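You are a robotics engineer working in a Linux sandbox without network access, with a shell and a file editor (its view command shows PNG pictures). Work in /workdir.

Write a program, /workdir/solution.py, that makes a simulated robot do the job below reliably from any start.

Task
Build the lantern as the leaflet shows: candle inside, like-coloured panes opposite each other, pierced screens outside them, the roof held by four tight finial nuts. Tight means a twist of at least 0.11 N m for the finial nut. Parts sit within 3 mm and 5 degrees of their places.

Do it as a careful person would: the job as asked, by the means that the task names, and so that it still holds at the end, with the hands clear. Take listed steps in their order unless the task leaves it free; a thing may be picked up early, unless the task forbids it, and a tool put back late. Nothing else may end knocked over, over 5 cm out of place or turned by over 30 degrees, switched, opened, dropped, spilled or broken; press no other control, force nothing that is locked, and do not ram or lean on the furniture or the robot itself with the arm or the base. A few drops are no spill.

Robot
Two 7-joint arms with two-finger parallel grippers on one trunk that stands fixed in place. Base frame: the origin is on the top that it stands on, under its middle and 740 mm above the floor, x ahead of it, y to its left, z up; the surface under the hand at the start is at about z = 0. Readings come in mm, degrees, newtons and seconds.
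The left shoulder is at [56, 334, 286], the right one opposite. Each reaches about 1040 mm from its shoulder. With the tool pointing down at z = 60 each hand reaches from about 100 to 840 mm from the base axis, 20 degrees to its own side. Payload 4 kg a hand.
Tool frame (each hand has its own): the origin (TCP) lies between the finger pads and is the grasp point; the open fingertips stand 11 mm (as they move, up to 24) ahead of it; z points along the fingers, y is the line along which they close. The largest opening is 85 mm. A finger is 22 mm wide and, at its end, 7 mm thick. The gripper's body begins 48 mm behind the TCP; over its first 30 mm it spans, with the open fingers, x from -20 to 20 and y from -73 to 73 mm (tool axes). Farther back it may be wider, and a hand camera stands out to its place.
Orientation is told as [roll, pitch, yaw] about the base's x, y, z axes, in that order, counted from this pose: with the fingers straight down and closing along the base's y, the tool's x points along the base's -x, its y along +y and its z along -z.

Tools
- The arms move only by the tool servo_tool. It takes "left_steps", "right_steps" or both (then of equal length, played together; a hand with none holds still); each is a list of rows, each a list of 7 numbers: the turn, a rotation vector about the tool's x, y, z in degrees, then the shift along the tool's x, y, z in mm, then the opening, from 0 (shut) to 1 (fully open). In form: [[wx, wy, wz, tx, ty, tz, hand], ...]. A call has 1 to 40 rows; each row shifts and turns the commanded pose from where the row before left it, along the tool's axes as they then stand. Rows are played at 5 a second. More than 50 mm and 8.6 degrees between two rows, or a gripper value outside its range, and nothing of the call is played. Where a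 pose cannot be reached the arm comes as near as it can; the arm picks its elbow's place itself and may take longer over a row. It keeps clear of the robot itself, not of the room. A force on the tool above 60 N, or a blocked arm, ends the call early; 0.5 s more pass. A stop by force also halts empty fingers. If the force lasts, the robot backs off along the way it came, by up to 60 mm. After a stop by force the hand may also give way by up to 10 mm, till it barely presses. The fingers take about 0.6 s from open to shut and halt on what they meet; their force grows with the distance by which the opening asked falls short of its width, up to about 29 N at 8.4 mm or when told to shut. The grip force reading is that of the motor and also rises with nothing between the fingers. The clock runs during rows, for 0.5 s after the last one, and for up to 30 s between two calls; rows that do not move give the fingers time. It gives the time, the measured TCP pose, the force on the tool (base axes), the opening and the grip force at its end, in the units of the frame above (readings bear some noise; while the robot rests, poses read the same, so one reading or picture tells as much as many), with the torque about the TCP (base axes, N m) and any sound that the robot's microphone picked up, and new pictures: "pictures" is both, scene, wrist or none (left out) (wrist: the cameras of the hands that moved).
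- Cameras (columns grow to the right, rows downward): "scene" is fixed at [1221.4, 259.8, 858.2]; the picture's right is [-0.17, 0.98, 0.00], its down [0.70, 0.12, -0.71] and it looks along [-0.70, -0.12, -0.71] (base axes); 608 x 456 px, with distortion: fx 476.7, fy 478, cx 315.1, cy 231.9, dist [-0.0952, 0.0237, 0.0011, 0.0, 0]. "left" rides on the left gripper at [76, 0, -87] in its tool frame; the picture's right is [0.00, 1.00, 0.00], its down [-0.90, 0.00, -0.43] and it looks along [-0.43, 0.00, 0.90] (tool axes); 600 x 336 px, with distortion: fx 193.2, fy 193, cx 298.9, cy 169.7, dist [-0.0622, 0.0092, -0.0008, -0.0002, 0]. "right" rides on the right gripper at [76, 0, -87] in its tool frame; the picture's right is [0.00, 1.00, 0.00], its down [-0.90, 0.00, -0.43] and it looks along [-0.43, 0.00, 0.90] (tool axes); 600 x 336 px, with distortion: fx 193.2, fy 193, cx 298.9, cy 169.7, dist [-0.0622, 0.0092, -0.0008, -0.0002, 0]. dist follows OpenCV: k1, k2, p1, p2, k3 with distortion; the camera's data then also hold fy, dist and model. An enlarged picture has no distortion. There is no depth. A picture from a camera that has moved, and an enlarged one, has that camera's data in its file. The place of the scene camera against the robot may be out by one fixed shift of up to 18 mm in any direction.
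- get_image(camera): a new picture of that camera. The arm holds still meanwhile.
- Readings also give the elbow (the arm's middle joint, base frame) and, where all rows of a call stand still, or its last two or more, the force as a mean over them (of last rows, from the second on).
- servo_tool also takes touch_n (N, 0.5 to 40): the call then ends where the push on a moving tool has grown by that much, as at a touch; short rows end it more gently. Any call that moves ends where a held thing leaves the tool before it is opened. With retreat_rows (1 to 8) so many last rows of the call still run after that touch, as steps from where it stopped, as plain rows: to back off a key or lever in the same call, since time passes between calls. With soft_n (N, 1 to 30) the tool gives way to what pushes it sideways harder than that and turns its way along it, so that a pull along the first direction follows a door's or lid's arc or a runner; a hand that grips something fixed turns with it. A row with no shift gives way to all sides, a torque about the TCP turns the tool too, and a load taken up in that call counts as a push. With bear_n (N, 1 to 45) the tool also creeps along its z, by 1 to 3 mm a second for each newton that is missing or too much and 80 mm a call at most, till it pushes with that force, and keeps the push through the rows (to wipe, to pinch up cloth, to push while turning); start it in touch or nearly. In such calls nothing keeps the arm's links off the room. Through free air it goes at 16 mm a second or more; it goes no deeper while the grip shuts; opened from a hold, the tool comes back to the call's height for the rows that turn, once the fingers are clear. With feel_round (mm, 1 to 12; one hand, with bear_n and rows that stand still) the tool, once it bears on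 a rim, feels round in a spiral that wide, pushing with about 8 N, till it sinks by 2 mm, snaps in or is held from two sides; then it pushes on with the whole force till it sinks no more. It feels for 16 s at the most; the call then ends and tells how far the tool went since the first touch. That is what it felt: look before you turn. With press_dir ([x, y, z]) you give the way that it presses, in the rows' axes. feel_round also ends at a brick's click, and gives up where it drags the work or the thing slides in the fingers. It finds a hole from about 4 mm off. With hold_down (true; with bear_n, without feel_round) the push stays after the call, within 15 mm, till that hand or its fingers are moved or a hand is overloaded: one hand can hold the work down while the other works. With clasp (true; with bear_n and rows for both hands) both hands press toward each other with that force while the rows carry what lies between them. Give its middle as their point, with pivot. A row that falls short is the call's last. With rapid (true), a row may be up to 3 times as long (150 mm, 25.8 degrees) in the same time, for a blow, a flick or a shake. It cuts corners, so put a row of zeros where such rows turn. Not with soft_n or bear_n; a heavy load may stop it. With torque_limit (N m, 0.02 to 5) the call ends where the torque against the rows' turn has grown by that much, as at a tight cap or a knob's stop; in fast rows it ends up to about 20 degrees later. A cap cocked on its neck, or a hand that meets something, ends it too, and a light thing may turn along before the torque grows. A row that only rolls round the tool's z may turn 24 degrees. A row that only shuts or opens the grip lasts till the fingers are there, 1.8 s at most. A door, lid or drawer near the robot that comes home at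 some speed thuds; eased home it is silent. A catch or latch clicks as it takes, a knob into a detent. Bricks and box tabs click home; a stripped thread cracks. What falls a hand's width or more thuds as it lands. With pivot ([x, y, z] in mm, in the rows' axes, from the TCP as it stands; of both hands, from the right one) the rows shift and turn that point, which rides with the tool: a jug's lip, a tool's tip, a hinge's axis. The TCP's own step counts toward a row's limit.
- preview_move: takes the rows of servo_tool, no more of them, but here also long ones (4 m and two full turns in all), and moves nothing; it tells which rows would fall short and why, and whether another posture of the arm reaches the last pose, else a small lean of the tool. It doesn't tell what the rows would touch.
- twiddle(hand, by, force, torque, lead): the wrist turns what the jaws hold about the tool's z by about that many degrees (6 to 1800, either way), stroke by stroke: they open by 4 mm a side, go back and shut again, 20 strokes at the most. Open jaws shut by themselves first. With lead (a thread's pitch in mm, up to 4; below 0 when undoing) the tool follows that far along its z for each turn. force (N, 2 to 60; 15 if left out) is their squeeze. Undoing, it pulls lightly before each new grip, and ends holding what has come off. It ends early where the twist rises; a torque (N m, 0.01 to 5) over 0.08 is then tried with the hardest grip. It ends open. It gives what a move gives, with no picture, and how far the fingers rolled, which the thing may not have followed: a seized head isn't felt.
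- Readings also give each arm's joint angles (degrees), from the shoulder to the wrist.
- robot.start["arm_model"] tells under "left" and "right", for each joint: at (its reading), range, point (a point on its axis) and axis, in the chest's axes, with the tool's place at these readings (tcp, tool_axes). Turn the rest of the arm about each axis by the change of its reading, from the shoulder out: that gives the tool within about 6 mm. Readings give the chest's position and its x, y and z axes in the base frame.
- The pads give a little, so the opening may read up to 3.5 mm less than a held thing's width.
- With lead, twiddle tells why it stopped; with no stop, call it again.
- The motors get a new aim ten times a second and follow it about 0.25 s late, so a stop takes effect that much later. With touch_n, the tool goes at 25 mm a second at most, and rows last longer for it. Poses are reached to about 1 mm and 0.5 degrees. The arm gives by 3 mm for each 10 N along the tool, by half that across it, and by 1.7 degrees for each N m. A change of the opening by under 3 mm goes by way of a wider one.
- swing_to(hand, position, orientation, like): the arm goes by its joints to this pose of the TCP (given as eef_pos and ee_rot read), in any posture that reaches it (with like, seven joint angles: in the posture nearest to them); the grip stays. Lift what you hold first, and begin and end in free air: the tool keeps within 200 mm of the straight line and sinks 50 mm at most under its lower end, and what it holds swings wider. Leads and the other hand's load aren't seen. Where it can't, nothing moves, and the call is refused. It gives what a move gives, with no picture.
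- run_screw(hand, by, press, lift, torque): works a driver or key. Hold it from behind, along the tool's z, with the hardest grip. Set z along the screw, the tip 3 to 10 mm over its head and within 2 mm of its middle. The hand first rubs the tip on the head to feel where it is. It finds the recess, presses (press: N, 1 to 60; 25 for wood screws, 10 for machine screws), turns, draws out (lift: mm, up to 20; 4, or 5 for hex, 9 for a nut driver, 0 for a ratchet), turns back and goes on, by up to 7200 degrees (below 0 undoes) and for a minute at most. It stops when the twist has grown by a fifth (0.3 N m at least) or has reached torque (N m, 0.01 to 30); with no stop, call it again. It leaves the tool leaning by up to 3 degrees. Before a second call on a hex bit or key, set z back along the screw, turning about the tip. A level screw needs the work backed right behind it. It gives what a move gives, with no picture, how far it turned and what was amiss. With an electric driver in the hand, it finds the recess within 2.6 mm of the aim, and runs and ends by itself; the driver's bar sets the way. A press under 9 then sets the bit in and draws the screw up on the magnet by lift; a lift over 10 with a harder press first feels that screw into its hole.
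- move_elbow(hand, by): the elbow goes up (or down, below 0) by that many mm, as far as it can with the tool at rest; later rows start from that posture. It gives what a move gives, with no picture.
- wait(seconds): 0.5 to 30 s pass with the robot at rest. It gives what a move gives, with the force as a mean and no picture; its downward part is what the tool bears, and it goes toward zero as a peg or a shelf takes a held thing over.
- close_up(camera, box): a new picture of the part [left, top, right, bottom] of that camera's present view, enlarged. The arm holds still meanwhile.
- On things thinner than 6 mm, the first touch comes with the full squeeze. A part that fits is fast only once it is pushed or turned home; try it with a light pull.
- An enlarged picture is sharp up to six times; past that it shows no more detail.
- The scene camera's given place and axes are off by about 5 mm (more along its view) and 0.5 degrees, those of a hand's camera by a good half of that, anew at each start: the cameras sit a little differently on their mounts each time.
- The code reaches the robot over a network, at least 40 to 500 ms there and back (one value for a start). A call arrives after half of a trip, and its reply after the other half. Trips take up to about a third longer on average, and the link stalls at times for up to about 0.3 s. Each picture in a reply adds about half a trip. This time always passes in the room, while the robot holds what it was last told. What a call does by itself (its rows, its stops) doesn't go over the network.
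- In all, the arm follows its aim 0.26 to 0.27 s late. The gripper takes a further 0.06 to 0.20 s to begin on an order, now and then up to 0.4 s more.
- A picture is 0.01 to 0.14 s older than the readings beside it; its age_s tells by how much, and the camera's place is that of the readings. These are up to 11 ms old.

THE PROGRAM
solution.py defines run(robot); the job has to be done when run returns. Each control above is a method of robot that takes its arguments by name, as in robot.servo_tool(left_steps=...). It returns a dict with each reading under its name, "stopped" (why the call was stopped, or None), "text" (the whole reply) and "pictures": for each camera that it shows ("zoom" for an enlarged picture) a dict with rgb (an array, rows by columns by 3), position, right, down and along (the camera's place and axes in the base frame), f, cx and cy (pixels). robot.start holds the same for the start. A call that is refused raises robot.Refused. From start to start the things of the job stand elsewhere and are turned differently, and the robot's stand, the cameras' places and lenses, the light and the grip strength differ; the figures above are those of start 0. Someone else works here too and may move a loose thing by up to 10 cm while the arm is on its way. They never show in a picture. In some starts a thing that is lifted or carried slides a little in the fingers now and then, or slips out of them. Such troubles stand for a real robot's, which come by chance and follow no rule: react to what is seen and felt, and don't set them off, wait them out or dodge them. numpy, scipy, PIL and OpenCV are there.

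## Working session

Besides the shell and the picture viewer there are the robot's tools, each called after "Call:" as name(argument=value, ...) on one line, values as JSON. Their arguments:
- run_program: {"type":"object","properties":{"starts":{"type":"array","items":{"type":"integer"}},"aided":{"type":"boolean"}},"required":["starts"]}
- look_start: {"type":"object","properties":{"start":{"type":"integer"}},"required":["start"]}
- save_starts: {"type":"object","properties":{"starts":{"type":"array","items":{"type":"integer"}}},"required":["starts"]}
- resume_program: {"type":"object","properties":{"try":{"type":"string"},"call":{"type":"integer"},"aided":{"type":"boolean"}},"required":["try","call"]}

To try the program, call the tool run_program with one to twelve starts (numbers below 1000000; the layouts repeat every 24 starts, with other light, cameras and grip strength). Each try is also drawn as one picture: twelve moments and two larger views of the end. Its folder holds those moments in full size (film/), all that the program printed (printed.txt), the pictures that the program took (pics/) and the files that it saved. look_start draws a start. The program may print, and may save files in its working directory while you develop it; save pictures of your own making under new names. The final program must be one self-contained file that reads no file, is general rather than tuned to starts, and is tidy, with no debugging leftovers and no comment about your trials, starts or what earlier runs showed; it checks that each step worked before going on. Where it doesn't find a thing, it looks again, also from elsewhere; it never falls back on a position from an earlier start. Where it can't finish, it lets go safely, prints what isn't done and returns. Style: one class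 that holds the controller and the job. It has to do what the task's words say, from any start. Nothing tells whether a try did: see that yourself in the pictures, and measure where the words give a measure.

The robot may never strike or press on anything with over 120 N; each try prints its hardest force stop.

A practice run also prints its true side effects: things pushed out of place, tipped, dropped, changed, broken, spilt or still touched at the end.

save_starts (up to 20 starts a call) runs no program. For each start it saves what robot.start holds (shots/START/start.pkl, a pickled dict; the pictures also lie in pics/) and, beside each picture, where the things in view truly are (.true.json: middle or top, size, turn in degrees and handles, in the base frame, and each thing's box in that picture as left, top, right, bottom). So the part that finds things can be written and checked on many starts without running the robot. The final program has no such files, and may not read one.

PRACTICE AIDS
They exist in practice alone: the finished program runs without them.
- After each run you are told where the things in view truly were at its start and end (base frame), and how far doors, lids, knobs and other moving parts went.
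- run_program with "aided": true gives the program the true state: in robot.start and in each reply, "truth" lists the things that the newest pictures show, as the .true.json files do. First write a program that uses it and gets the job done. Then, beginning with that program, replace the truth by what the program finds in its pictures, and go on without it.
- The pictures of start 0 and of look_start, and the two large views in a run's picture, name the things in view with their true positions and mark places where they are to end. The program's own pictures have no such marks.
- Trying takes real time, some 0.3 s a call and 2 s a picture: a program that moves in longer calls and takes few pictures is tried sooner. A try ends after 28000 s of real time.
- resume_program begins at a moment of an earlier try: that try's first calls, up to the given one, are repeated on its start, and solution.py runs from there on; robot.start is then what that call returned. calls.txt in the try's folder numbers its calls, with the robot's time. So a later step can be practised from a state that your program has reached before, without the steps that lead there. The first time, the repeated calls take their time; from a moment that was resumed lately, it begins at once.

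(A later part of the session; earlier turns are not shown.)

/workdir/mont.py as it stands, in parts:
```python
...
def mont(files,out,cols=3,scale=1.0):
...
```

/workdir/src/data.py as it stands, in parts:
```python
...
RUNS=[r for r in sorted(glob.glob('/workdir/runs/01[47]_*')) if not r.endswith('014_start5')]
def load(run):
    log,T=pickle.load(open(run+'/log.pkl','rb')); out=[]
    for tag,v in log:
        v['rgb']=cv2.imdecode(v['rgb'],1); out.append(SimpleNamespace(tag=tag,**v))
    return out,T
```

View /workdir/pics/m.png

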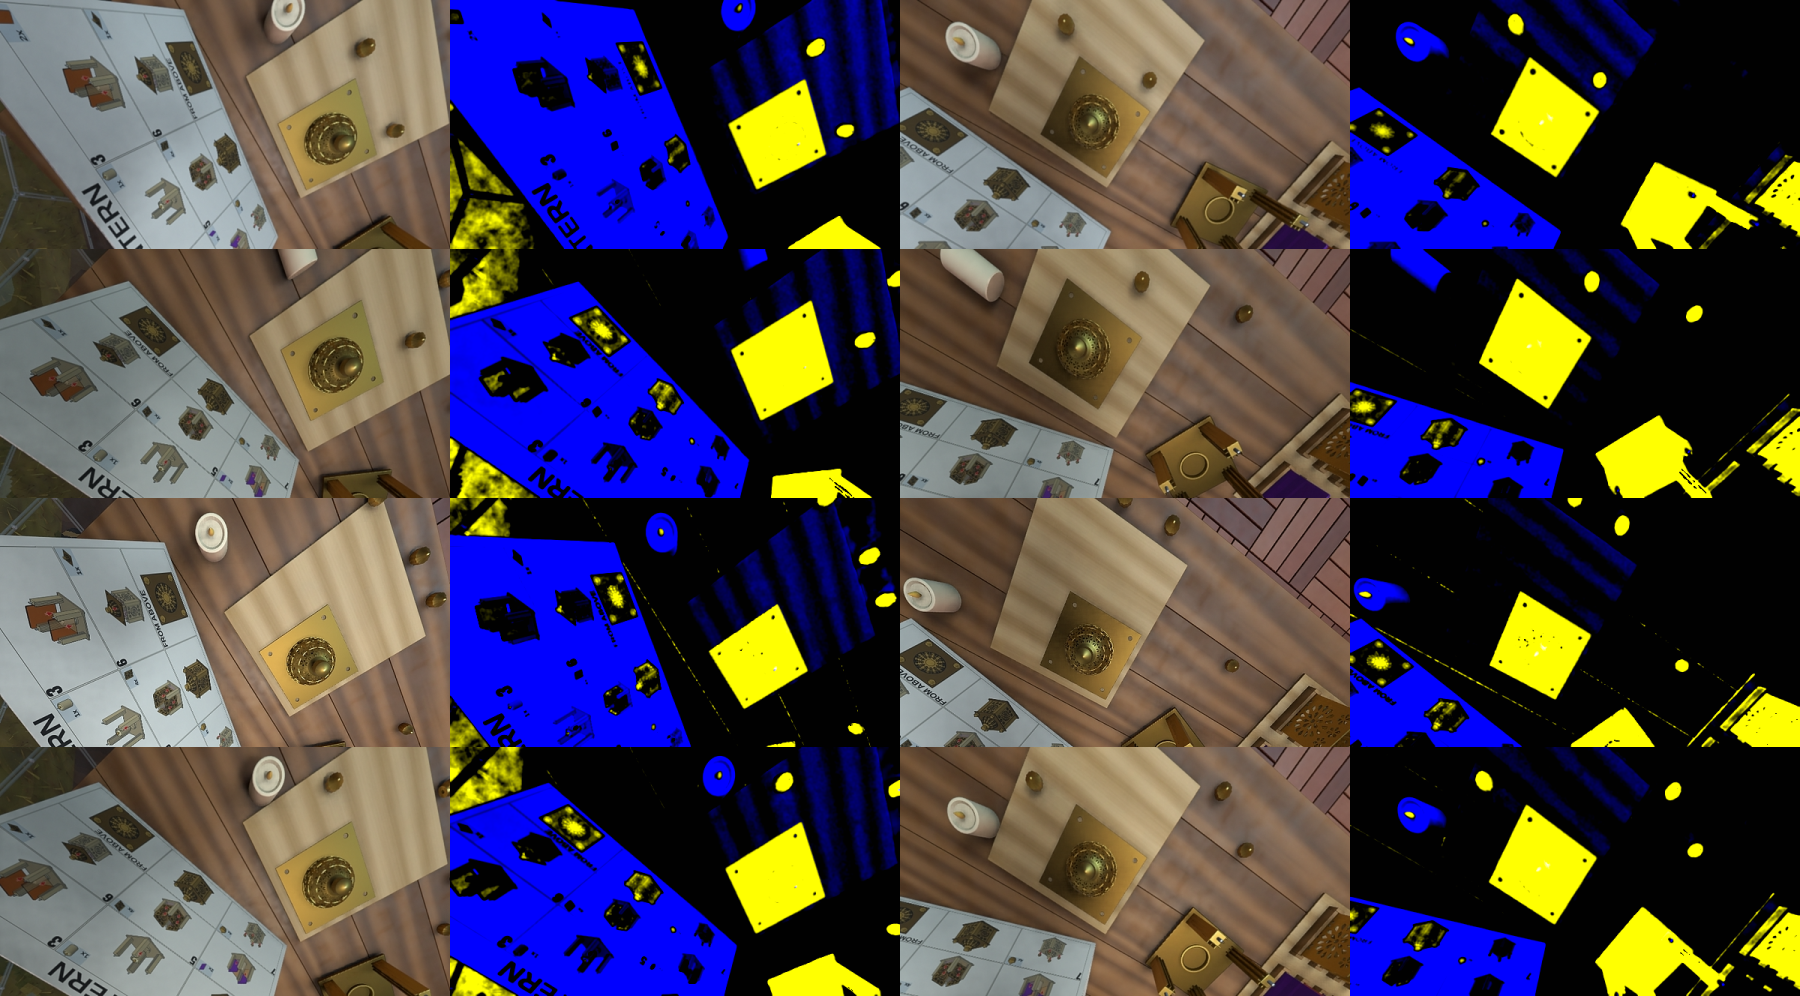

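```bash
cd /workdir && ls -la . src runs && cat src/a_head.py src/b_motion.py
```

```text
.:
total 76
drwxr-xr-x  8 agent agent 4096 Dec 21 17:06 .
drwxr-xr-x 22 root  root  4096 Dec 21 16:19 ..
drwxr-xr-x  2 agent agent 4096 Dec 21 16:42 __pycache__
-rw-r--r--  1 agent agent 3165 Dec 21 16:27 base.py
-rw-r--r--  1 agent agent  811 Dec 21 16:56 chk.py
-rw-r--r--  1 agent agent 3085 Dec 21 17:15 collect.py
-rw-r--r--  1 agent agent 1144 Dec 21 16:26 ex.py
-rw-r--r--  1 agent agent  316 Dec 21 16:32 geo1.pkl
-rw-r--r--  1 agent agent 3187 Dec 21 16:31 geo1.py
-rw-r--r--  1 agent agent  746 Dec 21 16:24 mont.py
-rw-r--r--  1 agent agent 4731 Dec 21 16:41 mot.py
drwxr-xr-x  2 agent agent 4096 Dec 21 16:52 pics
drwxr-xr-x 25 agent agent 4096 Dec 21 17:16 runs
drwxr-xr-x 26 agent agent 4096 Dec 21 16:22 shots
-rw-r--r--  1 agent agent 3085 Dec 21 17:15 solution.py
drwxr-xr-x  3 agent agent 4096 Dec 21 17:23 src
drwxr-xr-x  3 agent agent 4096 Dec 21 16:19 start0
-rw-r--r--  1 agent agent  726 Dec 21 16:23 tab.py

runs:
total 100
drwxr-xr-x 25 agent agent 4096 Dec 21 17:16 .
drwxr-xr-x  8 agent agent 4096 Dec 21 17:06 ..
drwxr-xr-x  3 agent agent 4096 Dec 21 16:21 002_start1
drwxr-xr-x  4 agent agent 4096 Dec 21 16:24 004_start0
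drwxr-xr-x  4 agent agent 4096 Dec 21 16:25 005_start0
drwxr-xr-x  4 agent agent 4096 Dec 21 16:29 006_start0
drwxr-xr-x  4 agent agent 4096 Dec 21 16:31 007_start0
drwxr-xr-x  4 agent agent 4096 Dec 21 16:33 008_start0
drwxr-xr-x  4 agent agent 4096 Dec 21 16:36 009_start16
drwxr-xr-x  4 agent agent 4096 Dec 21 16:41 010_start0
drwxr-xr-x  4 agent agent 4096 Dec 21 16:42 011_start0
drwxr-xr-x  4 agent agent 4096 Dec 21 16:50 012_start0
drwxr-xr-x  4 agent agent 4096 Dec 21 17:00 013_start15
drwxr-xr-x  4 agent agent 4096 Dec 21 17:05 014_start1
drwxr-xr-x  4 agent agent 4096 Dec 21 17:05 014_start2
drwxr-xr-x  4 agent agent 4096 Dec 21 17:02 014_start5
drwxr-xr-x  4 agent agent 4096 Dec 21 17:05 014_start6
drwxr-xr-x  4 agent agent 4096 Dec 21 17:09 015_start6
drwxr-xr-x  4 agent agent 4096 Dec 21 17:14 016_start6
drwxr-xr-x  4 agent agent 4096 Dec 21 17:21 017_start11
drwxr-xr-x  4 agent agent 4096 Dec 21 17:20 017_start12
drwxr-xr-x  4 agent agent 4096 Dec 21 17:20 017_start13
drwxr-xr-x  4 agent agent 4096 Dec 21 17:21 017_start19
drwxr-xr-x  4 agent agent 4096 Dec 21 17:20 017_start22
drwxr-xr-x  4 agent agent 4096 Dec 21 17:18 017_start5

src:
total 44
drwxr-xr-x 3 agent agent 4096 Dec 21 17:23 .
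drwxr-xr-x 8 agent agent 4096 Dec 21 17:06 ..
drwxr-xr-x 2 agent agent 4096 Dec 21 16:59 __pycache__
-rw-r--r-- 1 agent agent 2062 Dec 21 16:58 a_head.py
-rw-r--r-- 1 agent agent 9084 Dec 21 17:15 b_motion.py
-rw-r--r-- 1 agent agent 1023 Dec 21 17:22 col.py
-rw-r--r-- 1 agent agent 1256 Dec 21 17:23 col2.py
-rw-r--r-- 1 agent agent  449 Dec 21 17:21 data.py
-rw-r--r-- 1 agent agent  363 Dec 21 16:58 dev.py
"""Builds the pierced lantern: candle, panes, screens, roof and four finial nuts.

Lengths are in mm and angles in degrees. A pose is a 4 x 4 matrix in the base
frame; the origin of a part is the middle of its foot, with z along its height.
"""
from itertools import product
from types import SimpleNamespace

import cv2
import numpy as np
from numpy.linalg import inv, norm
from scipy.ndimage import map_coordinates
from scipy.optimize import least_squares, minimize
from scipy.spatial.transform import Rotation


def pose(place=(0, 0, 0), turn=(0, 0, 0)):
    """The pose at a place, turned by a rotation vector."""
    result = np.eye(4)
    result[:3, :3] = cv2.Rodrigues(np.radians(np.array(turn, float)))[0]
    result[:3, 3] = place
    return result


def shift(x=0, y=0, z=0):
    return pose((x, y, z))


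def spin(angle):
    return pose(turn=(0, 0, angle))


def pitch(angle):
    return pose(turn=(0, angle, 0))


def swing(centre, turn):
    """The motion that turns things about a point."""
    return pose(centre, turn) @ pose(-np.array(centre, float))


def place_of(where):
    return where[:3, 3].copy()


def turn_of(where):
    return Rotation.from_matrix(where[:3, :3]).as_rotvec(degrees=True)


def carry(where, points):
    return np.asarray(points, float) @ where[:3, :3].T + where[:3, 3]


def unit(vector):
    return vector / np.maximum(norm(vector, axis=-1, keepdims=True), 1e-9)


def bearing(vector):
    return np.degrees(np.arctan2(vector[1], vector[0]))


def heading(angle):
    return np.array([np.cos(np.radians(angle)), np.sin(np.radians(angle)), 0])


def wrap(angle, period=360):
    return (angle + period / 2) % period - period / 2


def tilt_of(where):
    """The angle between a pose's z axis and the vertical."""
    return np.degrees(np.arccos(np.clip(where[2, 2], -1, 1)))


# The robot.
UP = np.array([0.0, 0.0, 1.0])
HANG = pitch(180)
SIDE = {"left": 1, "right": -1}
UPPER_ARM, FOREARM, WRIST, REACH = 420.8, 314.3, 309.5, 715
FULL_OPENING, FINGERTIP = 85, 23.5
MOUNT = shift(76, 0, -87) @ pitch(-25.5) @ spin(90)
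class LanternBuilder:
    def __init__(self, robot):
        self.robot = robot
        self.reading = dict(robot.start)
        self.aim = {hand: self.tool(hand) for hand in SIDE}
        self.trust = {hand: 1 for hand in SIDE}
        self.opening = {hand: FULL_OPENING for hand in SIDE}
        self.mount = {hand: MOUNT for hand in SIDE}
        self.lens = {hand: robot.start["pictures"][hand] for hand in SIDE}
        self.shoulder = {
            hand: np.add(robot.start["chest position"],
                         robot.start["arm_model"][hand]["point"][0] * (1 - UP))
            for hand in SIDE}
        self.ceiling = 175
        self.things = []

    # ---- Moving the arms ----

    def tool(self, hand):
        """The measured pose of a tool."""
        turn = Rotation.from_euler("xyz", self.reading[hand + "_ee_rot"], degrees=True)
        return pose(self.reading[hand + "_eef_pos"], turn.as_rotvec(degrees=True)) @ HANG

    def width(self, hand):
        return self.reading[hand + "_opening"]

    def note(self, hand, reply, weight=None):
        """Takes in a reply. Rows count from the commanded pose, which no reading
        tells: it is tracked by a weighted mean of the readings, begun anew after
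        a call that moves the tool by itself."""
        self.reading.update(reply)
        error = inv(self.aim[hand]) @ self.tool(hand)
        if weight is None or "out of reach" in reply["text"] or norm(place_of(error)) > 12:
            self.trust[hand], weight = 0, 0.3
        if weight:
            self.trust[hand] = 0.85 * self.trust[hand] + weight
            gain = weight / self.trust[hand]
            self.aim[hand] = self.aim[hand] @ pose(place_of(error) * gain, turn_of(error) * gain)
        return reply

    def play(self, hand, path, rest=1, **options):
        """Moves a tool through poses; tells whether it got to the end unstopped."""
        path = list(path)
        path += [path[-1] if path else self.aim[hand]] * rest
        for first in range(0, len(path), 40):
            poses = [self.aim[hand], *path[first:first + 40]]
            steps = [inv(a) @ b for a, b in zip(poses, poses[1:])]
            rows = [[*turn_of(step).tolist(), *place_of(step).tolist(),
                     float(self.opening[hand] / FULL_OPENING)] for step in steps]
            reply = self.robot.servo_tool(**{hand + "_steps": rows}, **options)
            self.reading.update(reply)
            pace = max(norm(row[3:6]) for row in rows)
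            self.aim[hand] = poses[-1]
            if reply["stopped"]:
                line = unit(place_of(poses[-1]) - place_of(poses[0]))
                short = (place_of(self.tool(hand)) - place_of(poses[-1])) @ line
                self.aim[hand] = pose(line * short) @ poses[-1]
                self.note(hand, reply, 0 if "touch_n" in options else None)
                return False
            weight = 0 if pace < 0.1 else 1 if "touch_n" in options else 1 / (1 + (pace / 15) ** 2)
            self.note(hand, reply, None if "bear_n" in options else weight)
        return True

    def move(self, hand, goal, pace=30, **options):
        """Moves a tool straight to a pose, by so many mm a row."""
        start = self.aim[hand]
        step, turn = place_of(inv(start) @ goal), turn_of(inv(start) @ goal)
        count = int(max(norm(step) / pace, norm(turn) / 8)) + 1
        parts = np.arange(1, count + 1) / count
        return self.play(hand, [start @ pose(step * t, turn * t) for t in parts], **options)

    def rise(self, hand, by, **options):
        return self.move(hand, shift(z=by) @ self.aim[hand], **options)

    def grip(self, hand, opening):
        """Opens or shuts the fingers, and gives the width that they come to."""
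        self.opening[hand] = opening
        self.play(hand, [], rest=3)
        return self.width(hand)

    def limbs(self, hand, where):
        """The elbow and the wrist at a tool pose, in the usual elbow-up posture."""
        shoulder = self.shoulder[hand]
        wrist = carry(where, (0, 0, -WRIST))
        span, line = norm(wrist - shoulder), unit(wrist - shoulder)
        along = min(UPPER_ARM, (UPPER_ARM ** 2 - FOREARM ** 2 + span ** 2) / (2 * span))
        out = SIDE[hand] * unit(np.cross(UP, line))
        up = unit(unit(UP - line[2] * line) + 0.35 * out)
        return shoulder + along * line + np.sqrt(UPPER_ARM ** 2 - along ** 2) * up, wrist

    def twist(self, hand, where):
        """The turn of the last joint at a tool pose."""
        elbow, wrist = self.limbs(hand, where)
        return bearing((wrist - elbow) @ where[:3, :3])

    def slack(self, hand, where):
        """How much reach is left at a tool pose."""
        return REACH - norm(carry(where, (0, 0, -WRIST)) - self.shoulder[hand])

    def within_reach(self, hand, where, pivot):
        """Leans a tool pose outwards about a point, as far as its reach calls for."""
        axis = unit(np.cross(pivot - self.shoulder[hand], UP))
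        for _ in range(120):
            if self.slack(hand, where) >= 0:
                break
            where = swing(pivot, axis / 2) @ where
        return where

    def travel(self, hand, goal, hang=FINGERTIP):
        """Goes up, across and down to a pose; hang is how far the load reaches below the tool."""
        start = self.aim[hand]
        begin, end = place_of(start), place_of(goal)
        joint = -SIDE[hand] * self.reading[hand + "_joint angles"][6]
        first = joint + wrap(self.twist(hand, start) - joint)
        last = self.twist(hand, goal)
        over = [np.r_[place[:2], max(place[2], self.ceiling + hang)] for place in (begin, end)]
        stations = [(*begin, 0), (*over[0], 0), (*over[1], 1), (*end, 1)]
        path = [start]
        for a, b in zip(stations, stations[1:]):
            previous = path[-1]
            for *place, part in np.linspace(a, b, 121)[1:]:
                axis = unit((1 - part) * start[:3, 2] + part * goal[:3, 2])
                bend = np.degrees(np.arccos(np.clip(axis @ start[:3, 2], -1, 1)))
                where = pose(place, unit(np.cross(start[:3, 2], axis)) * bend) @ pose(-begin) @ start
                where = self.within_reach(hand, where, np.array(place))
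                where = where @ spin(self.twist(hand, where) - first - part * (last - first))
                step = inv(path[-1]) @ where
                if norm(place_of(step)) > 45 or np.trace(step) < 2 + 2 * np.cos(np.radians(8)):
                    path.append(previous)
                previous = where
            if norm(previous - path[-1]) > 0.01:
                path.append(previous)
        if not self.play(hand, path[1:], rest=2):
            raise RuntimeError(f"the {hand} arm was stopped on its way")
        if norm(place_of(inv(goal) @ self.tool(hand))) > 12:
            raise RuntimeError(f"the {hand} arm could not get to {end.round()}")

    def park(self, hand):
        """Takes an arm up, out of the other one's way, and into its usual posture."""
        place = self.shoulder[hand] + ((380, 70, 90) if hand == "left" else (280, -40, 90))
        self.travel(hand, pose(place) @ spin(180) @ HANG)
        usual = [0, 0, 0, 95, 0, 85, 0]
        if np.abs(np.subtract(self.reading[hand + "_joint angles"], usual)).max() > 50:
            self.note(hand, self.robot.swing_to(
                hand=hand, position=place.tolist(), orientation=[0, 0, 180], like=usual))

    # ---- Taking pictures ----

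    def snap(self, hand, centre, size):
        """An enlarged picture of a ball of that radius, as a hand's camera sees it now."""
        lens, tool = self.lens[hand], self.tool(hand)
        ball = np.add(centre, size * unit(np.array(list(product((-1, 0, 1), repeat=3)), float)))
        seen = carry(inv(tool @ self.mount[hand]), ball)
        flat = np.clip(seen[:, :2] / np.maximum(seen[:, 2:], 1), -1.7, 1.7)
        square = (flat ** 2).sum(1, keepdims=True)
        flat *= 1 + square * (lens["dist"][0] + square * lens["dist"][1])
        pixels = flat * lens["f"] + (lens["cx"], lens["cy"])
        limit = np.array(lens["rgb"].shape[1::-1])
        half = np.minimum(np.ptp(pixels, axis=0) / 2, limit / 2)
        half = limit * max(*(half / limit), 1 / 12)
        middle = np.clip((pixels.min(0) + pixels.max(0)) / 2, half, limit - half)
        box = np.r_[middle - half, middle + half].round().astype(int).tolist()
        picture = self.robot.close_up(camera=hand, box=box)["pictures"]["zoom"]
        return SimpleNamespace(hand=hand, tool=tool, rgb=np.asarray(picture["rgb"]),
                               focus=picture["f"], middle=np.array([picture["cx"], picture["cy"]]))

    def look(self, hand, eye, centre, size, twist=0):
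        """Takes a hand's camera to a place, and from there a picture of a ball below."""
        eye = np.array(eye, float)
        yaw = bearing(eye - self.shoulder[hand]) + 180 + twist
        where = pose(eye) @ spin(yaw) @ HANG @ pose(-place_of(MOUNT))
        self.opening[hand] = FULL_OPENING
        self.travel(hand, self.within_reach(hand, where, eye))
        return self.snap(hand, centre, size)
```

```bash
cd /workdir && cat src/dev.py src/data.py collect.py mont.py ex.py geo1.py
```

```text
import sys, pickle, time, os
import numpy as np
np.set_printoptions(suppress=True,precision=2,linewidth=200)
def source(parts):
    return '\n'.join(open(f'/workdir/src/{p}.py').read() for p in parts)
def brief(r):
    return [l[:300] for l in r['text'].split('\n') if not l.startswith(('left_','right_','chest','t:','left joints','right joints','truth'))] or ''
import sys,glob,pickle,cv2,numpy as np
sys.path.insert(0,'/workdir'); sys.path.insert(0,'/workdir/src')
from types import SimpleNamespace
from mont import mont
RUNS=[r for r in sorted(glob.glob('/workdir/runs/01[47]_*')) if not r.endswith('014_start5')]
def load(run):
    log,T=pickle.load(open(run+'/log.pkl','rb')); out=[]
    for tag,v in log:
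        v['rgb']=cv2.imdecode(v['rgb'],1); out.append(SimpleNamespace(tag=tag,**v))
    return out,T
import sys; sys.path.insert(0,'/workdir/src')
from dev import *
exec(source(['a_head','b_motion']))
class Spy:
    def __init__(s,r): s.r=r; s.start=r.start; s.last=None
    def __getattr__(s,n):
        def f(**k):
            s.last=getattr(s.r,n)(**k); return s.last
        return f
class D(LanternBuilder):
    def note(s,h,r,weight=None):
        a=s.aim[h]; super().note(h,r,weight); e=inv(a)@s.tool(h)
        print(f"{r['t']:.0f} {h[0]} p",r[h+'_eef_pos'],r[h+'_ee_rot'],'e',place_of(e),turn_of(e),'J',np.round(r[h+'_joint angles']).astype(int),'tw',round(s.twist(h,a)),'el',r[h+'_elbow'],s.limbs(h,a)[0].round(),brief(r))
        return r
def run(robot):
    sys.stdout=open('out.txt','w',buffering=1)
    robot=Spy(robot); b=D(robot); log=[]; T=[]
    def add(tag,v,t=None):
        tr=robot.last.get('truth',[]); p=robot.last['pictures']['zoom']
        v=dict(vars(v),given=p['position'],truth=tr,target=t); v['rgb']=cv2.imencode('.png',v['rgb'])[1]
        log.append((tag,v))
        for t in tr:
            old=[o for o in T if o['name']==t['name'] and norm(np.subtract(o['centre'],t['centre']))<10]
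            if not old: T.append(t)
    try:
        for h in ('right','left'):
            b.ceiling=330; b.park(h)
        b.ceiling=175
        for h,fan in (('left',[(380,12),(540,12),(680,12),(680,-14),(680,-40),(540,-40),(540,-14),(380,-14),(380,-40)]),('right',[(250,30),(400,30),(400,62),(250,62)])):
            for r,a in fan:
                c=(b.shoulder[h]+r*heading(a))*(1-UP)
                add('survey',b.look(h,c+UP*470,c+heading(a)*(r-500)*.2,190))
            get=lambda n:[t for t in T if n in t['name']]
            t=get('frame')[0]; c=np.array(t['centre'])*(1-UP); az=bearing(c-b.shoulder[h])
            for tw,off,z in ((-100,60,300),(0,0,390),(0,95,295),(100,25,335)):
                add('frame',b.look(h,c+heading(az+tw)*off+UP*z,c+UP*125,85,tw),t)
            if h=='left':
                b.ceiling=240
                for t in get('candle')+get('nut')+[t for t in T if t['name']=='lantern roof']:
                    c=np.array(t['centre']); az=bearing(c-b.shoulder[h]); n=t['name'].split()[-1]
                    size={'nut':30,'candle':65,'roof':100}[n]
                    for s,back in ((-1,40),(0,0),(1,40)):
                        add(n,b.look(h,c*(1-UP)+heading(az+90)*s*110-heading(az)*back+UP*355,c,size),t)
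                    g=pose(c+UP*{'nut':70,'candle':90,'roof':90}[n])@spin(az+180+np.random.uniform(-60,60))@HANG
                    g=b.within_reach(h,g,c)
                    b.opening[h]={'nut':36,'candle':85,'roof':60}[n]
                    b.travel(h,g); add(n+' hover',b.snap(h,c,size),t)
                b.ceiling=175
            else:
                S=get('pane')+get('screen')
                for t in S[::2][:2]+S[-1:]+S[-3:-2]:
                    c=np.array(t['centre'])+UP*62; az=bearing(c-b.shoulder[h]); tw=wrap(t['yaw']-az,180)
                    add('sheet',b.look(h,c+UP*160,c,58,tw),t)
            b.park(h)
        print(len(T),T)
    finally:
        pickle.dump((log,T),open('log.pkl','wb'))
import sys,cv2,numpy as np
def mont(files,out,cols=3,scale=1.0):
    ims=[cv2.imread(f) if isinstance(f,str) else f for f in files]
    ims=[cv2.resize(i,None,fx=scale,fy=scale,interpolation=cv2.INTER_CUBIC if scale>1 else cv2.INTER_AREA) for i in ims]
    h=max(i.shape[0] for i in ims);w=max(i.shape[1] for i in ims)
    rows=(len(ims)+cols-1)//cols
    M=np.zeros((rows*h,cols*w,3),np.uint8)
    for k,i in enumerate(ims):
        M[k//cols*h:k//cols*h+i.shape[0],k%cols*w:k%cols*w+i.shape[1]]=i
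        if isinstance(files[k],str): cv2.putText(M,files[k].split('/')[-1][:-4],(k%cols*w+3,k//cols*h+14),0,0.45,(0,255,255),1)
    cv2.imwrite(out,M)
if __name__=='__main__':
    mont(sys.argv[4:],sys.argv[1],int(sys.argv[2]),float(sys.argv[3]))
from base import *
import cv2
def load(run): return pickle.load(open(f'runs/{run}/log.pkl','rb'))
def proj(p,P):
    P=np.asarray(P,float)
    c=(P-p['position'])@np.array([p['right'],p['down'],p['along']]).T
    x=c[...,0]/c[...,2];y=c[...,1]/c[...,2]
    if 'dist' in p:
        k1,k2,p1,p2,k3=p['dist'];r2=x*x+y*y;g=1+r2*(k1+r2*(k2+r2*k3))
        x,y=x*g+2*p1*x*y+p2*(r2+2*x*x),y*g+p1*(r2+2*y*y)+2*p2*x*y
    return np.stack([x*p['f']+p['cx'],y*p.get('fy',p['f'])+p['cy']],-1)
def rect(p,O,U,V,hu,hv,res,grid=5):
    u=np.arange(-hu,hu,res)+res/2;v=np.arange(-hv,hv,res)+res/2
    P=np.array(O)+u[None,:,None]*np.array(U)+v[:,None,None]*np.array(V)
    m=proj(p,P).astype(np.float32)
    im=cv2.remap(p['rgb'][:,:,::-1].copy(),m[...,0],m[...,1],cv2.INTER_CUBIC)
    if grid:
        o=im.copy()
        for g in np.arange(-(hu//grid)*grid,hu,grid): cv2.line(o,(int((g+hu)/res),0),(int((g+hu)/res),9999),(255,255,255) if g else (0,0,255),1)
        for g in np.arange(-(hv//grid)*grid,hv,grid): cv2.line(o,(0,int((g+hv)/res)),(9999,int((g+hv)/res)),(255,255,255) if g else (0,0,255),1)
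        im=cv2.addWeighted(im,.7,o,.3,0)
    return im
from ex import *
from scipy.optimize import least_squares
from scipy.ndimage import map_coordinates, gaussian_filter
from mont import mont
L=[l for l in load('005_start0')+load('007_start0') if not l[0].startswith('full')]
names=['x','y','yaw','mx','my','mz','rx','ry','rz','a','w','top','bz','ro','ri','rh','fin0','fin1','fin2','fl','fz']
x0=np.array([372.6,146.7,-17,0,0,0,0,0,0,54,8.2,142,10,29.5,25.5,18,-7.2,.25,6.9,5,142.])
def cam(p,x):
    C=np.array([p['right'],p['down'],p['along']]).T
    q=dict(p); q['position']=p['position']+C@x[3:6]; C=C@rv(x[6:9]); q['right'],q['down'],q['along']=C.T; return q
def model(x):
    d=dict(zip(names,x)); P=[];T=[];K=[]
    def seg(a,b,n,k):
        a=np.array(a,float);b=np.array(b,float)
        for t in np.linspace(.1,.9,n): P.append(a+t*(b-a));T.append((b-a)/np.linalg.norm(b-a));K.append(k)
    a,w,z=d['a'],d['w'],d['top']
    for sx in(1,-1):
        for sy in(1,-1):
            for e in(1,-1):
                seg([sx*a+e*w,sy*a-w,z],[sx*a+e*w,sy*a+w,z],8,0); seg([sx*a-w,sy*a+e*w,z],[sx*a+w,sy*a+e*w,z],8,0)
            for f in('fin0','fin1','fin2'):
                seg([sx*(a+d[f]),sy*(a-w-1),d['fz']],[sx*(a+d[f]),sy*(a-w-4.5),d['fz']],4,1)
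                seg([sx*(a-w-1),sy*(a+d[f]),d['fz']],[sx*(a-w-4.5),sy*(a+d[f]),d['fz']],4,1)
    for e in(1,-1):
        seg([e*70,-35,d['bz']],[e*70,35,d['bz']],15,2);seg([-35,e*70,d['bz']],[35,e*70,d['bz']],15,2)
    for r in('ro','ri'):
        for t in np.arange(0,6.28,.2): P.append([d[r]*np.cos(t),d[r]*np.sin(t),d['rh']]);T.append([-np.sin(t),np.cos(t),0]);K.append(2)
    Q=rz(x[2]); return np.array(P)@Q.T+[x[0],x[1],0],np.array(T)@Q.T,np.array(K)
x=x0.copy()
G=[gaussian_filter(np.log(p['rgb'].astype(float)+20),(.8,.8,0)) for _,_,p,_ in L]
for rng in(2,1.5,1,.8,.6,.6):
    obs=[];P,T,K=model(x)
    for (tag,_,p,_),g in zip(L,G):
        c=cam(p,x);u=proj(c,P);t=proj(c,P+T*.1)-u;t/=np.linalg.norm(t,axis=1)[:,None];n=t[:,::-1]*[1,-1]
        s=p['f']/np.linalg.norm(P-c['position'],axis=1)
        ok=(u[:,0]>15)&(u[:,0]<585)&(u[:,1]>15)&(u[:,1]<315)&((K==2) if tag[0]=='z' else (K<2)&(np.linalg.norm(u-[300,166],axis=1)<150))
        i=np.where(ok)[0];o=np.linspace(-1,1,41)[None]*rng*s[i,None]*(1+(K[i,None]==2)*.7)
        pr=lambda sh:np.stack([map_coordinates(g[...,ch],[u[i,1,None]+(o+sh)*n[i,1,None],u[i,0,None]+(o+sh)*n[i,0,None]],order=1) for ch in range(3)],-1)
        e=np.linalg.norm(pr(.7)-pr(-.7),axis=-1); rd=(2*pr(0)-pr(4)-pr(-4)).sum(-1)
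        e=np.where(K[i,None]==1,rd,e);j=e.argmax(1);good=(e.max(1)>.08)&(j>0)&(j<40)
        i=i[good];obs.append((i,u[i]+n[i]*o[good,j[good]][:,None],n[i],s[i]))
    def res(x):
        P,_,_=model(x)
        return np.concatenate([((proj(cam(l[2],x),P[i])-m)*n).sum(1)/s for l,(i,m,n,s) in zip(L,obs)]+[(x-x0)*.01])
    r=least_squares(res,x,loss='cauchy',f_scale=.2);x=r.x
    print(np.median(abs(r.fun)),dict(zip(names,x.round(2).tolist())))
pickle.dump(x,open('geo1.pkl','wb'))

ims=[];P,T,K=model(x)
for l in L[-15:]:
    im=l[2]['rgb'][:,:,::-1].copy()
    for u in proj(cam(l[2],x),P): cv2.circle(im,(int(u[0]*16),int(u[1]*16)),10,(0,255,0),-1,cv2.LINE_AA,4)
    ims.append(im)
mont(ims[:12],'pics/m.png',3)
```

View /workdir/start0/pics/000_scene.png

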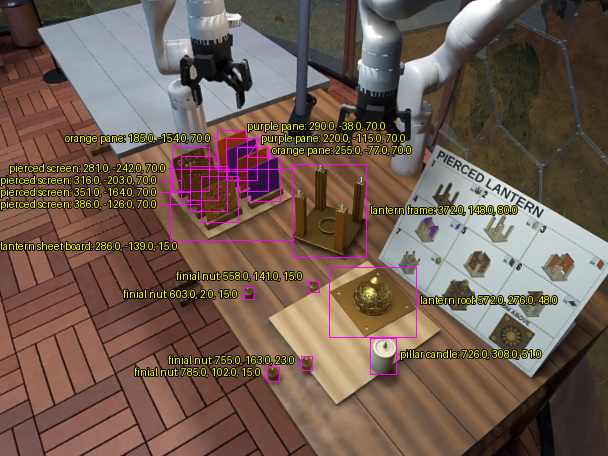

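```bash
cd /workdir && cat > /tmp/v.py <<'E'
import sys; sys.path.insert(0,'/workdir/src')
from data import *
print(RUNS)
V,T=load([r for r in RUNS if r.endswith('start19')][0])
for t in T: print(t)
print([v.tag for v in V])
mont([v.rgb[:,:,::-1].copy() for v in V if v.tag=='survey'],'/workdir/pics/m.png',3,.8)
E
python3 /tmp/v.py
```

```text
['/workdir/runs/014_start1', '/workdir/runs/014_start2', '/workdir/runs/014_start6', '/workdir/runs/017_start11', '/workdir/runs/017_start12', '/workdir/runs/017_start13', '/workdir/runs/017_start19', '/workdir/runs/017_start22', '/workdir/runs/017_start5']
{'name': 'lantern frame', 'centre': [466.0, 14.0, 80.0], 'size': [140.0, 140.0, 160.0], 'yaw': 98.0, 'tilt': 0, 'foot_top_z': [0.0, 160.0]}
{'name': 'pierced screen', 'centre': [231.0, -216.0, 70.0], 'size': [90.0, 2.0, 124.0], 'yaw': -41.0, 'tilt': 1, 'foot_top_z': [8.0, 132.0]}
{'name': 'pierced screen', 'centre': [265.0, -177.0, 70.0], 'size': [90.0, 2.0, 124.0], 'yaw': -41.0, 'tilt': 1, 'foot_top_z': [8.0, 132.0]}
{'name': 'pierced screen', 'centre': [299.0, -137.0, 70.0], 'size': [90.0, 2.0, 124.0], 'yaw': -41.0, 'tilt': 1, 'foot_top_z': [8.0, 132.0]}
{'name': 'pierced screen', 'centre': [333.0, -98.0, 70.0], 'size': [90.0, 2.0, 124.0], 'yaw': -41.0, 'tilt': 1, 'foot_top_z': [8.0, 132.0]}
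{'name': 'orange pane', 'centre': [133.0, -130.0, 70.0], 'size': [90.0, 3.0, 124.0], 'yaw': -41.0, 'tilt': 0, 'foot_top_z': [8.0, 132.0]}
{'name': 'purple pane', 'centre': [167.0, -91.0, 70.0], 'size': [90.0, 3.0, 124.0], 'yaw': -41.0, 'tilt': 0, 'foot_top_z': [8.0, 132.0]}
{'name': 'orange pane', 'centre': [201.0, -52.0, 70.0], 'size': [90.0, 3.0, 124.0], 'yaw': -41.0, 'tilt': 0, 'foot_top_z': [8.0, 132.0]}
{'name': 'purple pane', 'centre': [235.0, -12.0, 70.0], 'size': [90.0, 3.0, 124.0], 'yaw': -41.0, 'tilt': 0, 'foot_top_z': [8.0, 132.0]}
{'name': 'pillar candle', 'centre': [723.0, 283.0, 51.0], 'size': [44.0, 44.0, 86.0], 'yaw': 168.0, 'tilt': 0, 'foot_top_z': [8.0, 94.0]}
{'name': 'lantern roof', 'centre': [547.0, 239.0, 48.0], 'size': [138.0, 138.0, 80.0], 'yaw': -8.0, 'tilt': 0, 'foot_top_z': [8.0, 88.0]}
{'name': 'finial nut', 'centre': [597.0, 97.0, 23.0], 'size': [22.0, 22.0, 30.0], 'yaw': 106.0, 'tilt': 0, 'foot_top_z': [8.0, 38.0]}
{'name': 'finial nut', 'centre': [652.0, 143.0, 23.0], 'size': [22.0, 22.0, 30.0], 'yaw': -39.0, 'tilt': 0, 'foot_top_z': [8.0, 38.0]}
{'name': 'finial nut', 'centre': [786.0, 164.0, 11.0], 'size': [22.0, 22.0, 30.0], 'yaw': -165.0, 'tilt': 88, 'foot_top_z': [-3.0, 25.0]}
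{'name': 'finial nut', 'centre': [731.0, 390.0, 15.0], 'size': [22.0, 22.0, 30.0], 'yaw': -161.0, 'tilt': 0, 'foot_top_z': [0.0, 30.0]}
{'name': 'lantern leaflet', 'centre': [412.0, 513.0, 133.0], 'size': [420.0, 193.0, 265.0], 'yaw': 44.0, 'tilt': 0, 'foot_top_z': [0.0, 265.0]}
{'name': 'lantern roof board', 'centre': [621.0, 239.0, 4.0], 'size': [240.0, 280.0, 8.0], 'yaw': 45.0, 'tilt': 0, 'foot_top_z': [0.0, 8.0]}
{'name': 'lantern sheet board', 'centre': [233.0, -114.0, 15.0], 'size': [220.0, 260.0, 30.0], 'yaw': 49.0, 'tilt': 0, 'foot_top_z': [0.0, 30.0]}
{'name': 'finial nut', 'centre': [774.0, 332.0, 15.0], 'size': [22.0, 22.0, 30.0], 'yaw': -161.0, 'tilt': 0, 'foot_top_z': [0.0, 30.0]}
['survey', 'survey', 'survey', 'survey', 'survey', 'survey', 'survey', 'survey', 'survey', 'frame', 'frame', 'frame', 'frame', 'candle', 'candle', 'candle', 'candle hover', 'nut', 'nut', 'nut', 'nut hover', 'nut', 'nut', 'nut', 'nut hover', 'nut', 'nut', 'nut', 'nut hover', 'nut', 'nut', 'nut', 'nut hover', 'roof', 'roof', 'roof', 'roof hover', 'survey', 'survey', 'survey', 'survey', 'frame', 'frame', 'frame', 'frame', 'sheet', 'sheet', 'sheet', 'sheet']
```

View /workdir/pics/m.png

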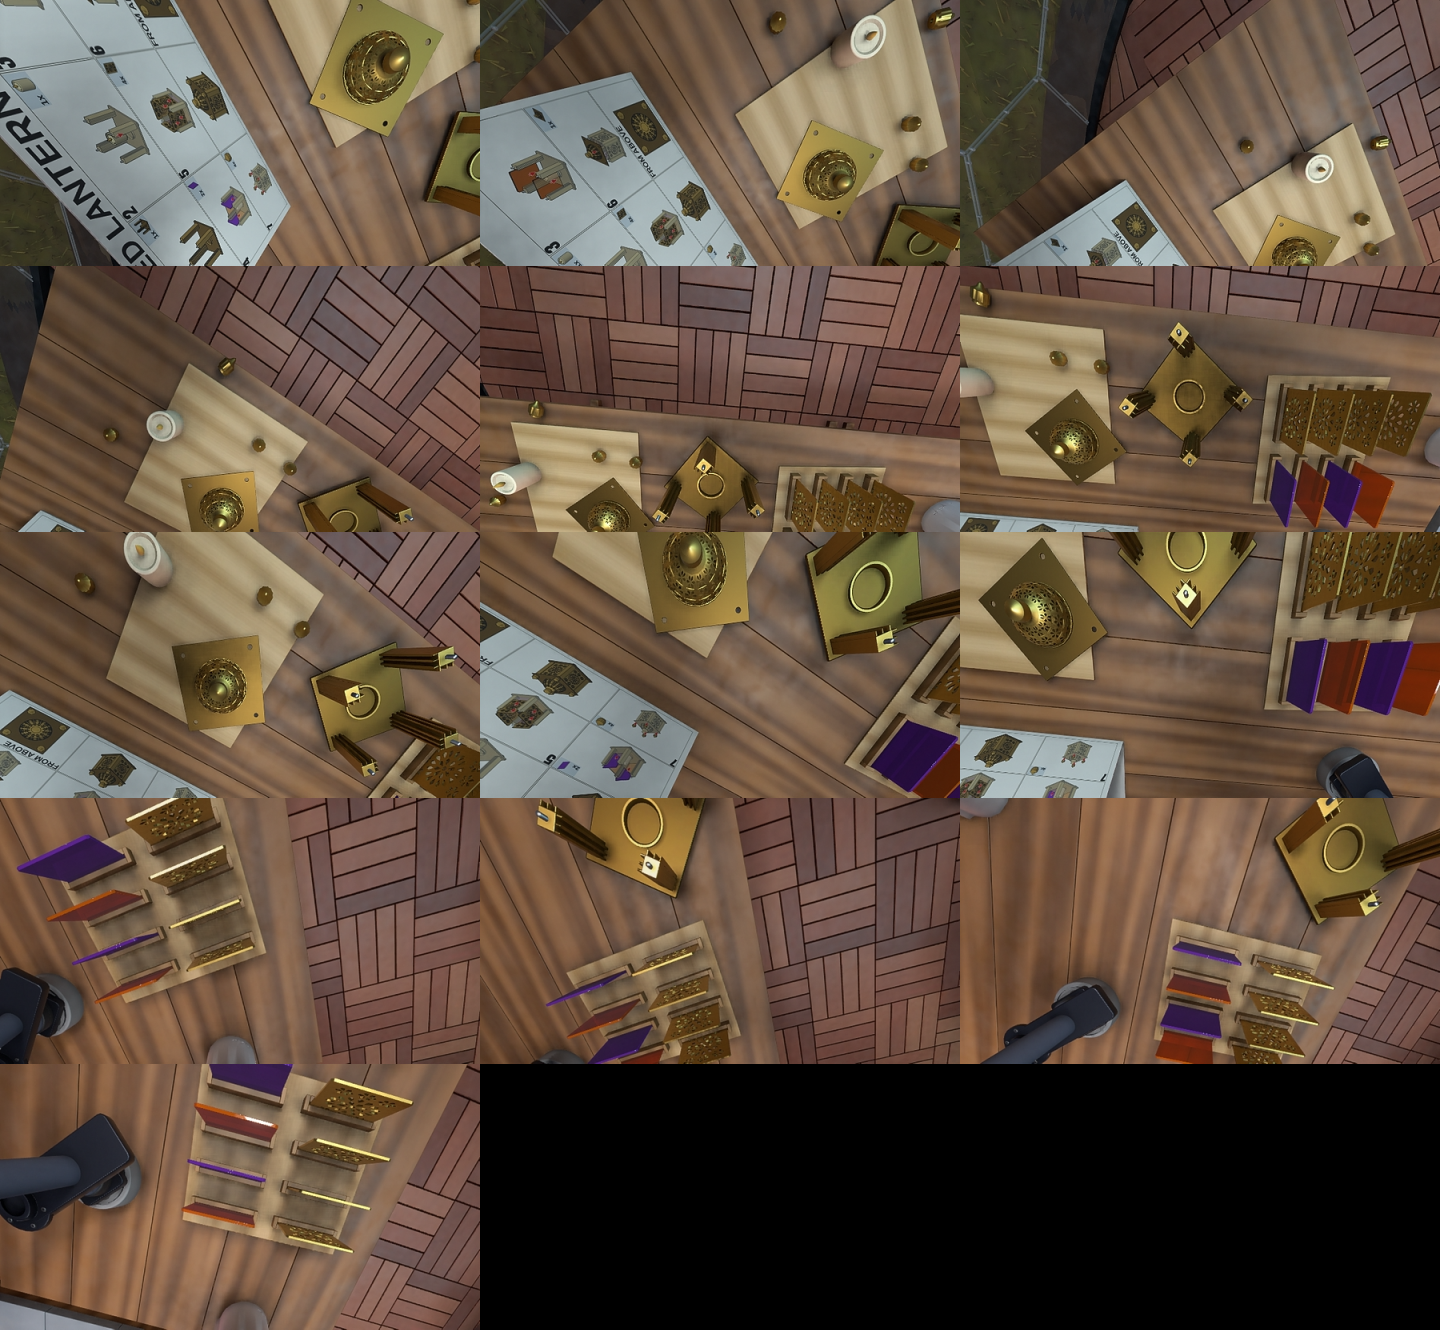

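```bash
cd /workdir && cat > /tmp/v.py <<'E'
import sys; sys.path.insert(0,'/workdir/src')
from data import *
V,T=load([r for r in RUNS if r.endswith('start19')][0])
W=[v for v in V if v.tag!='survey']
mont([v.rgb[:,:,::-1].copy() for v in W],'/workdir/pics/m.png',4,.65)
E
python3 /tmp/v.py
```

```text
(no output)
```

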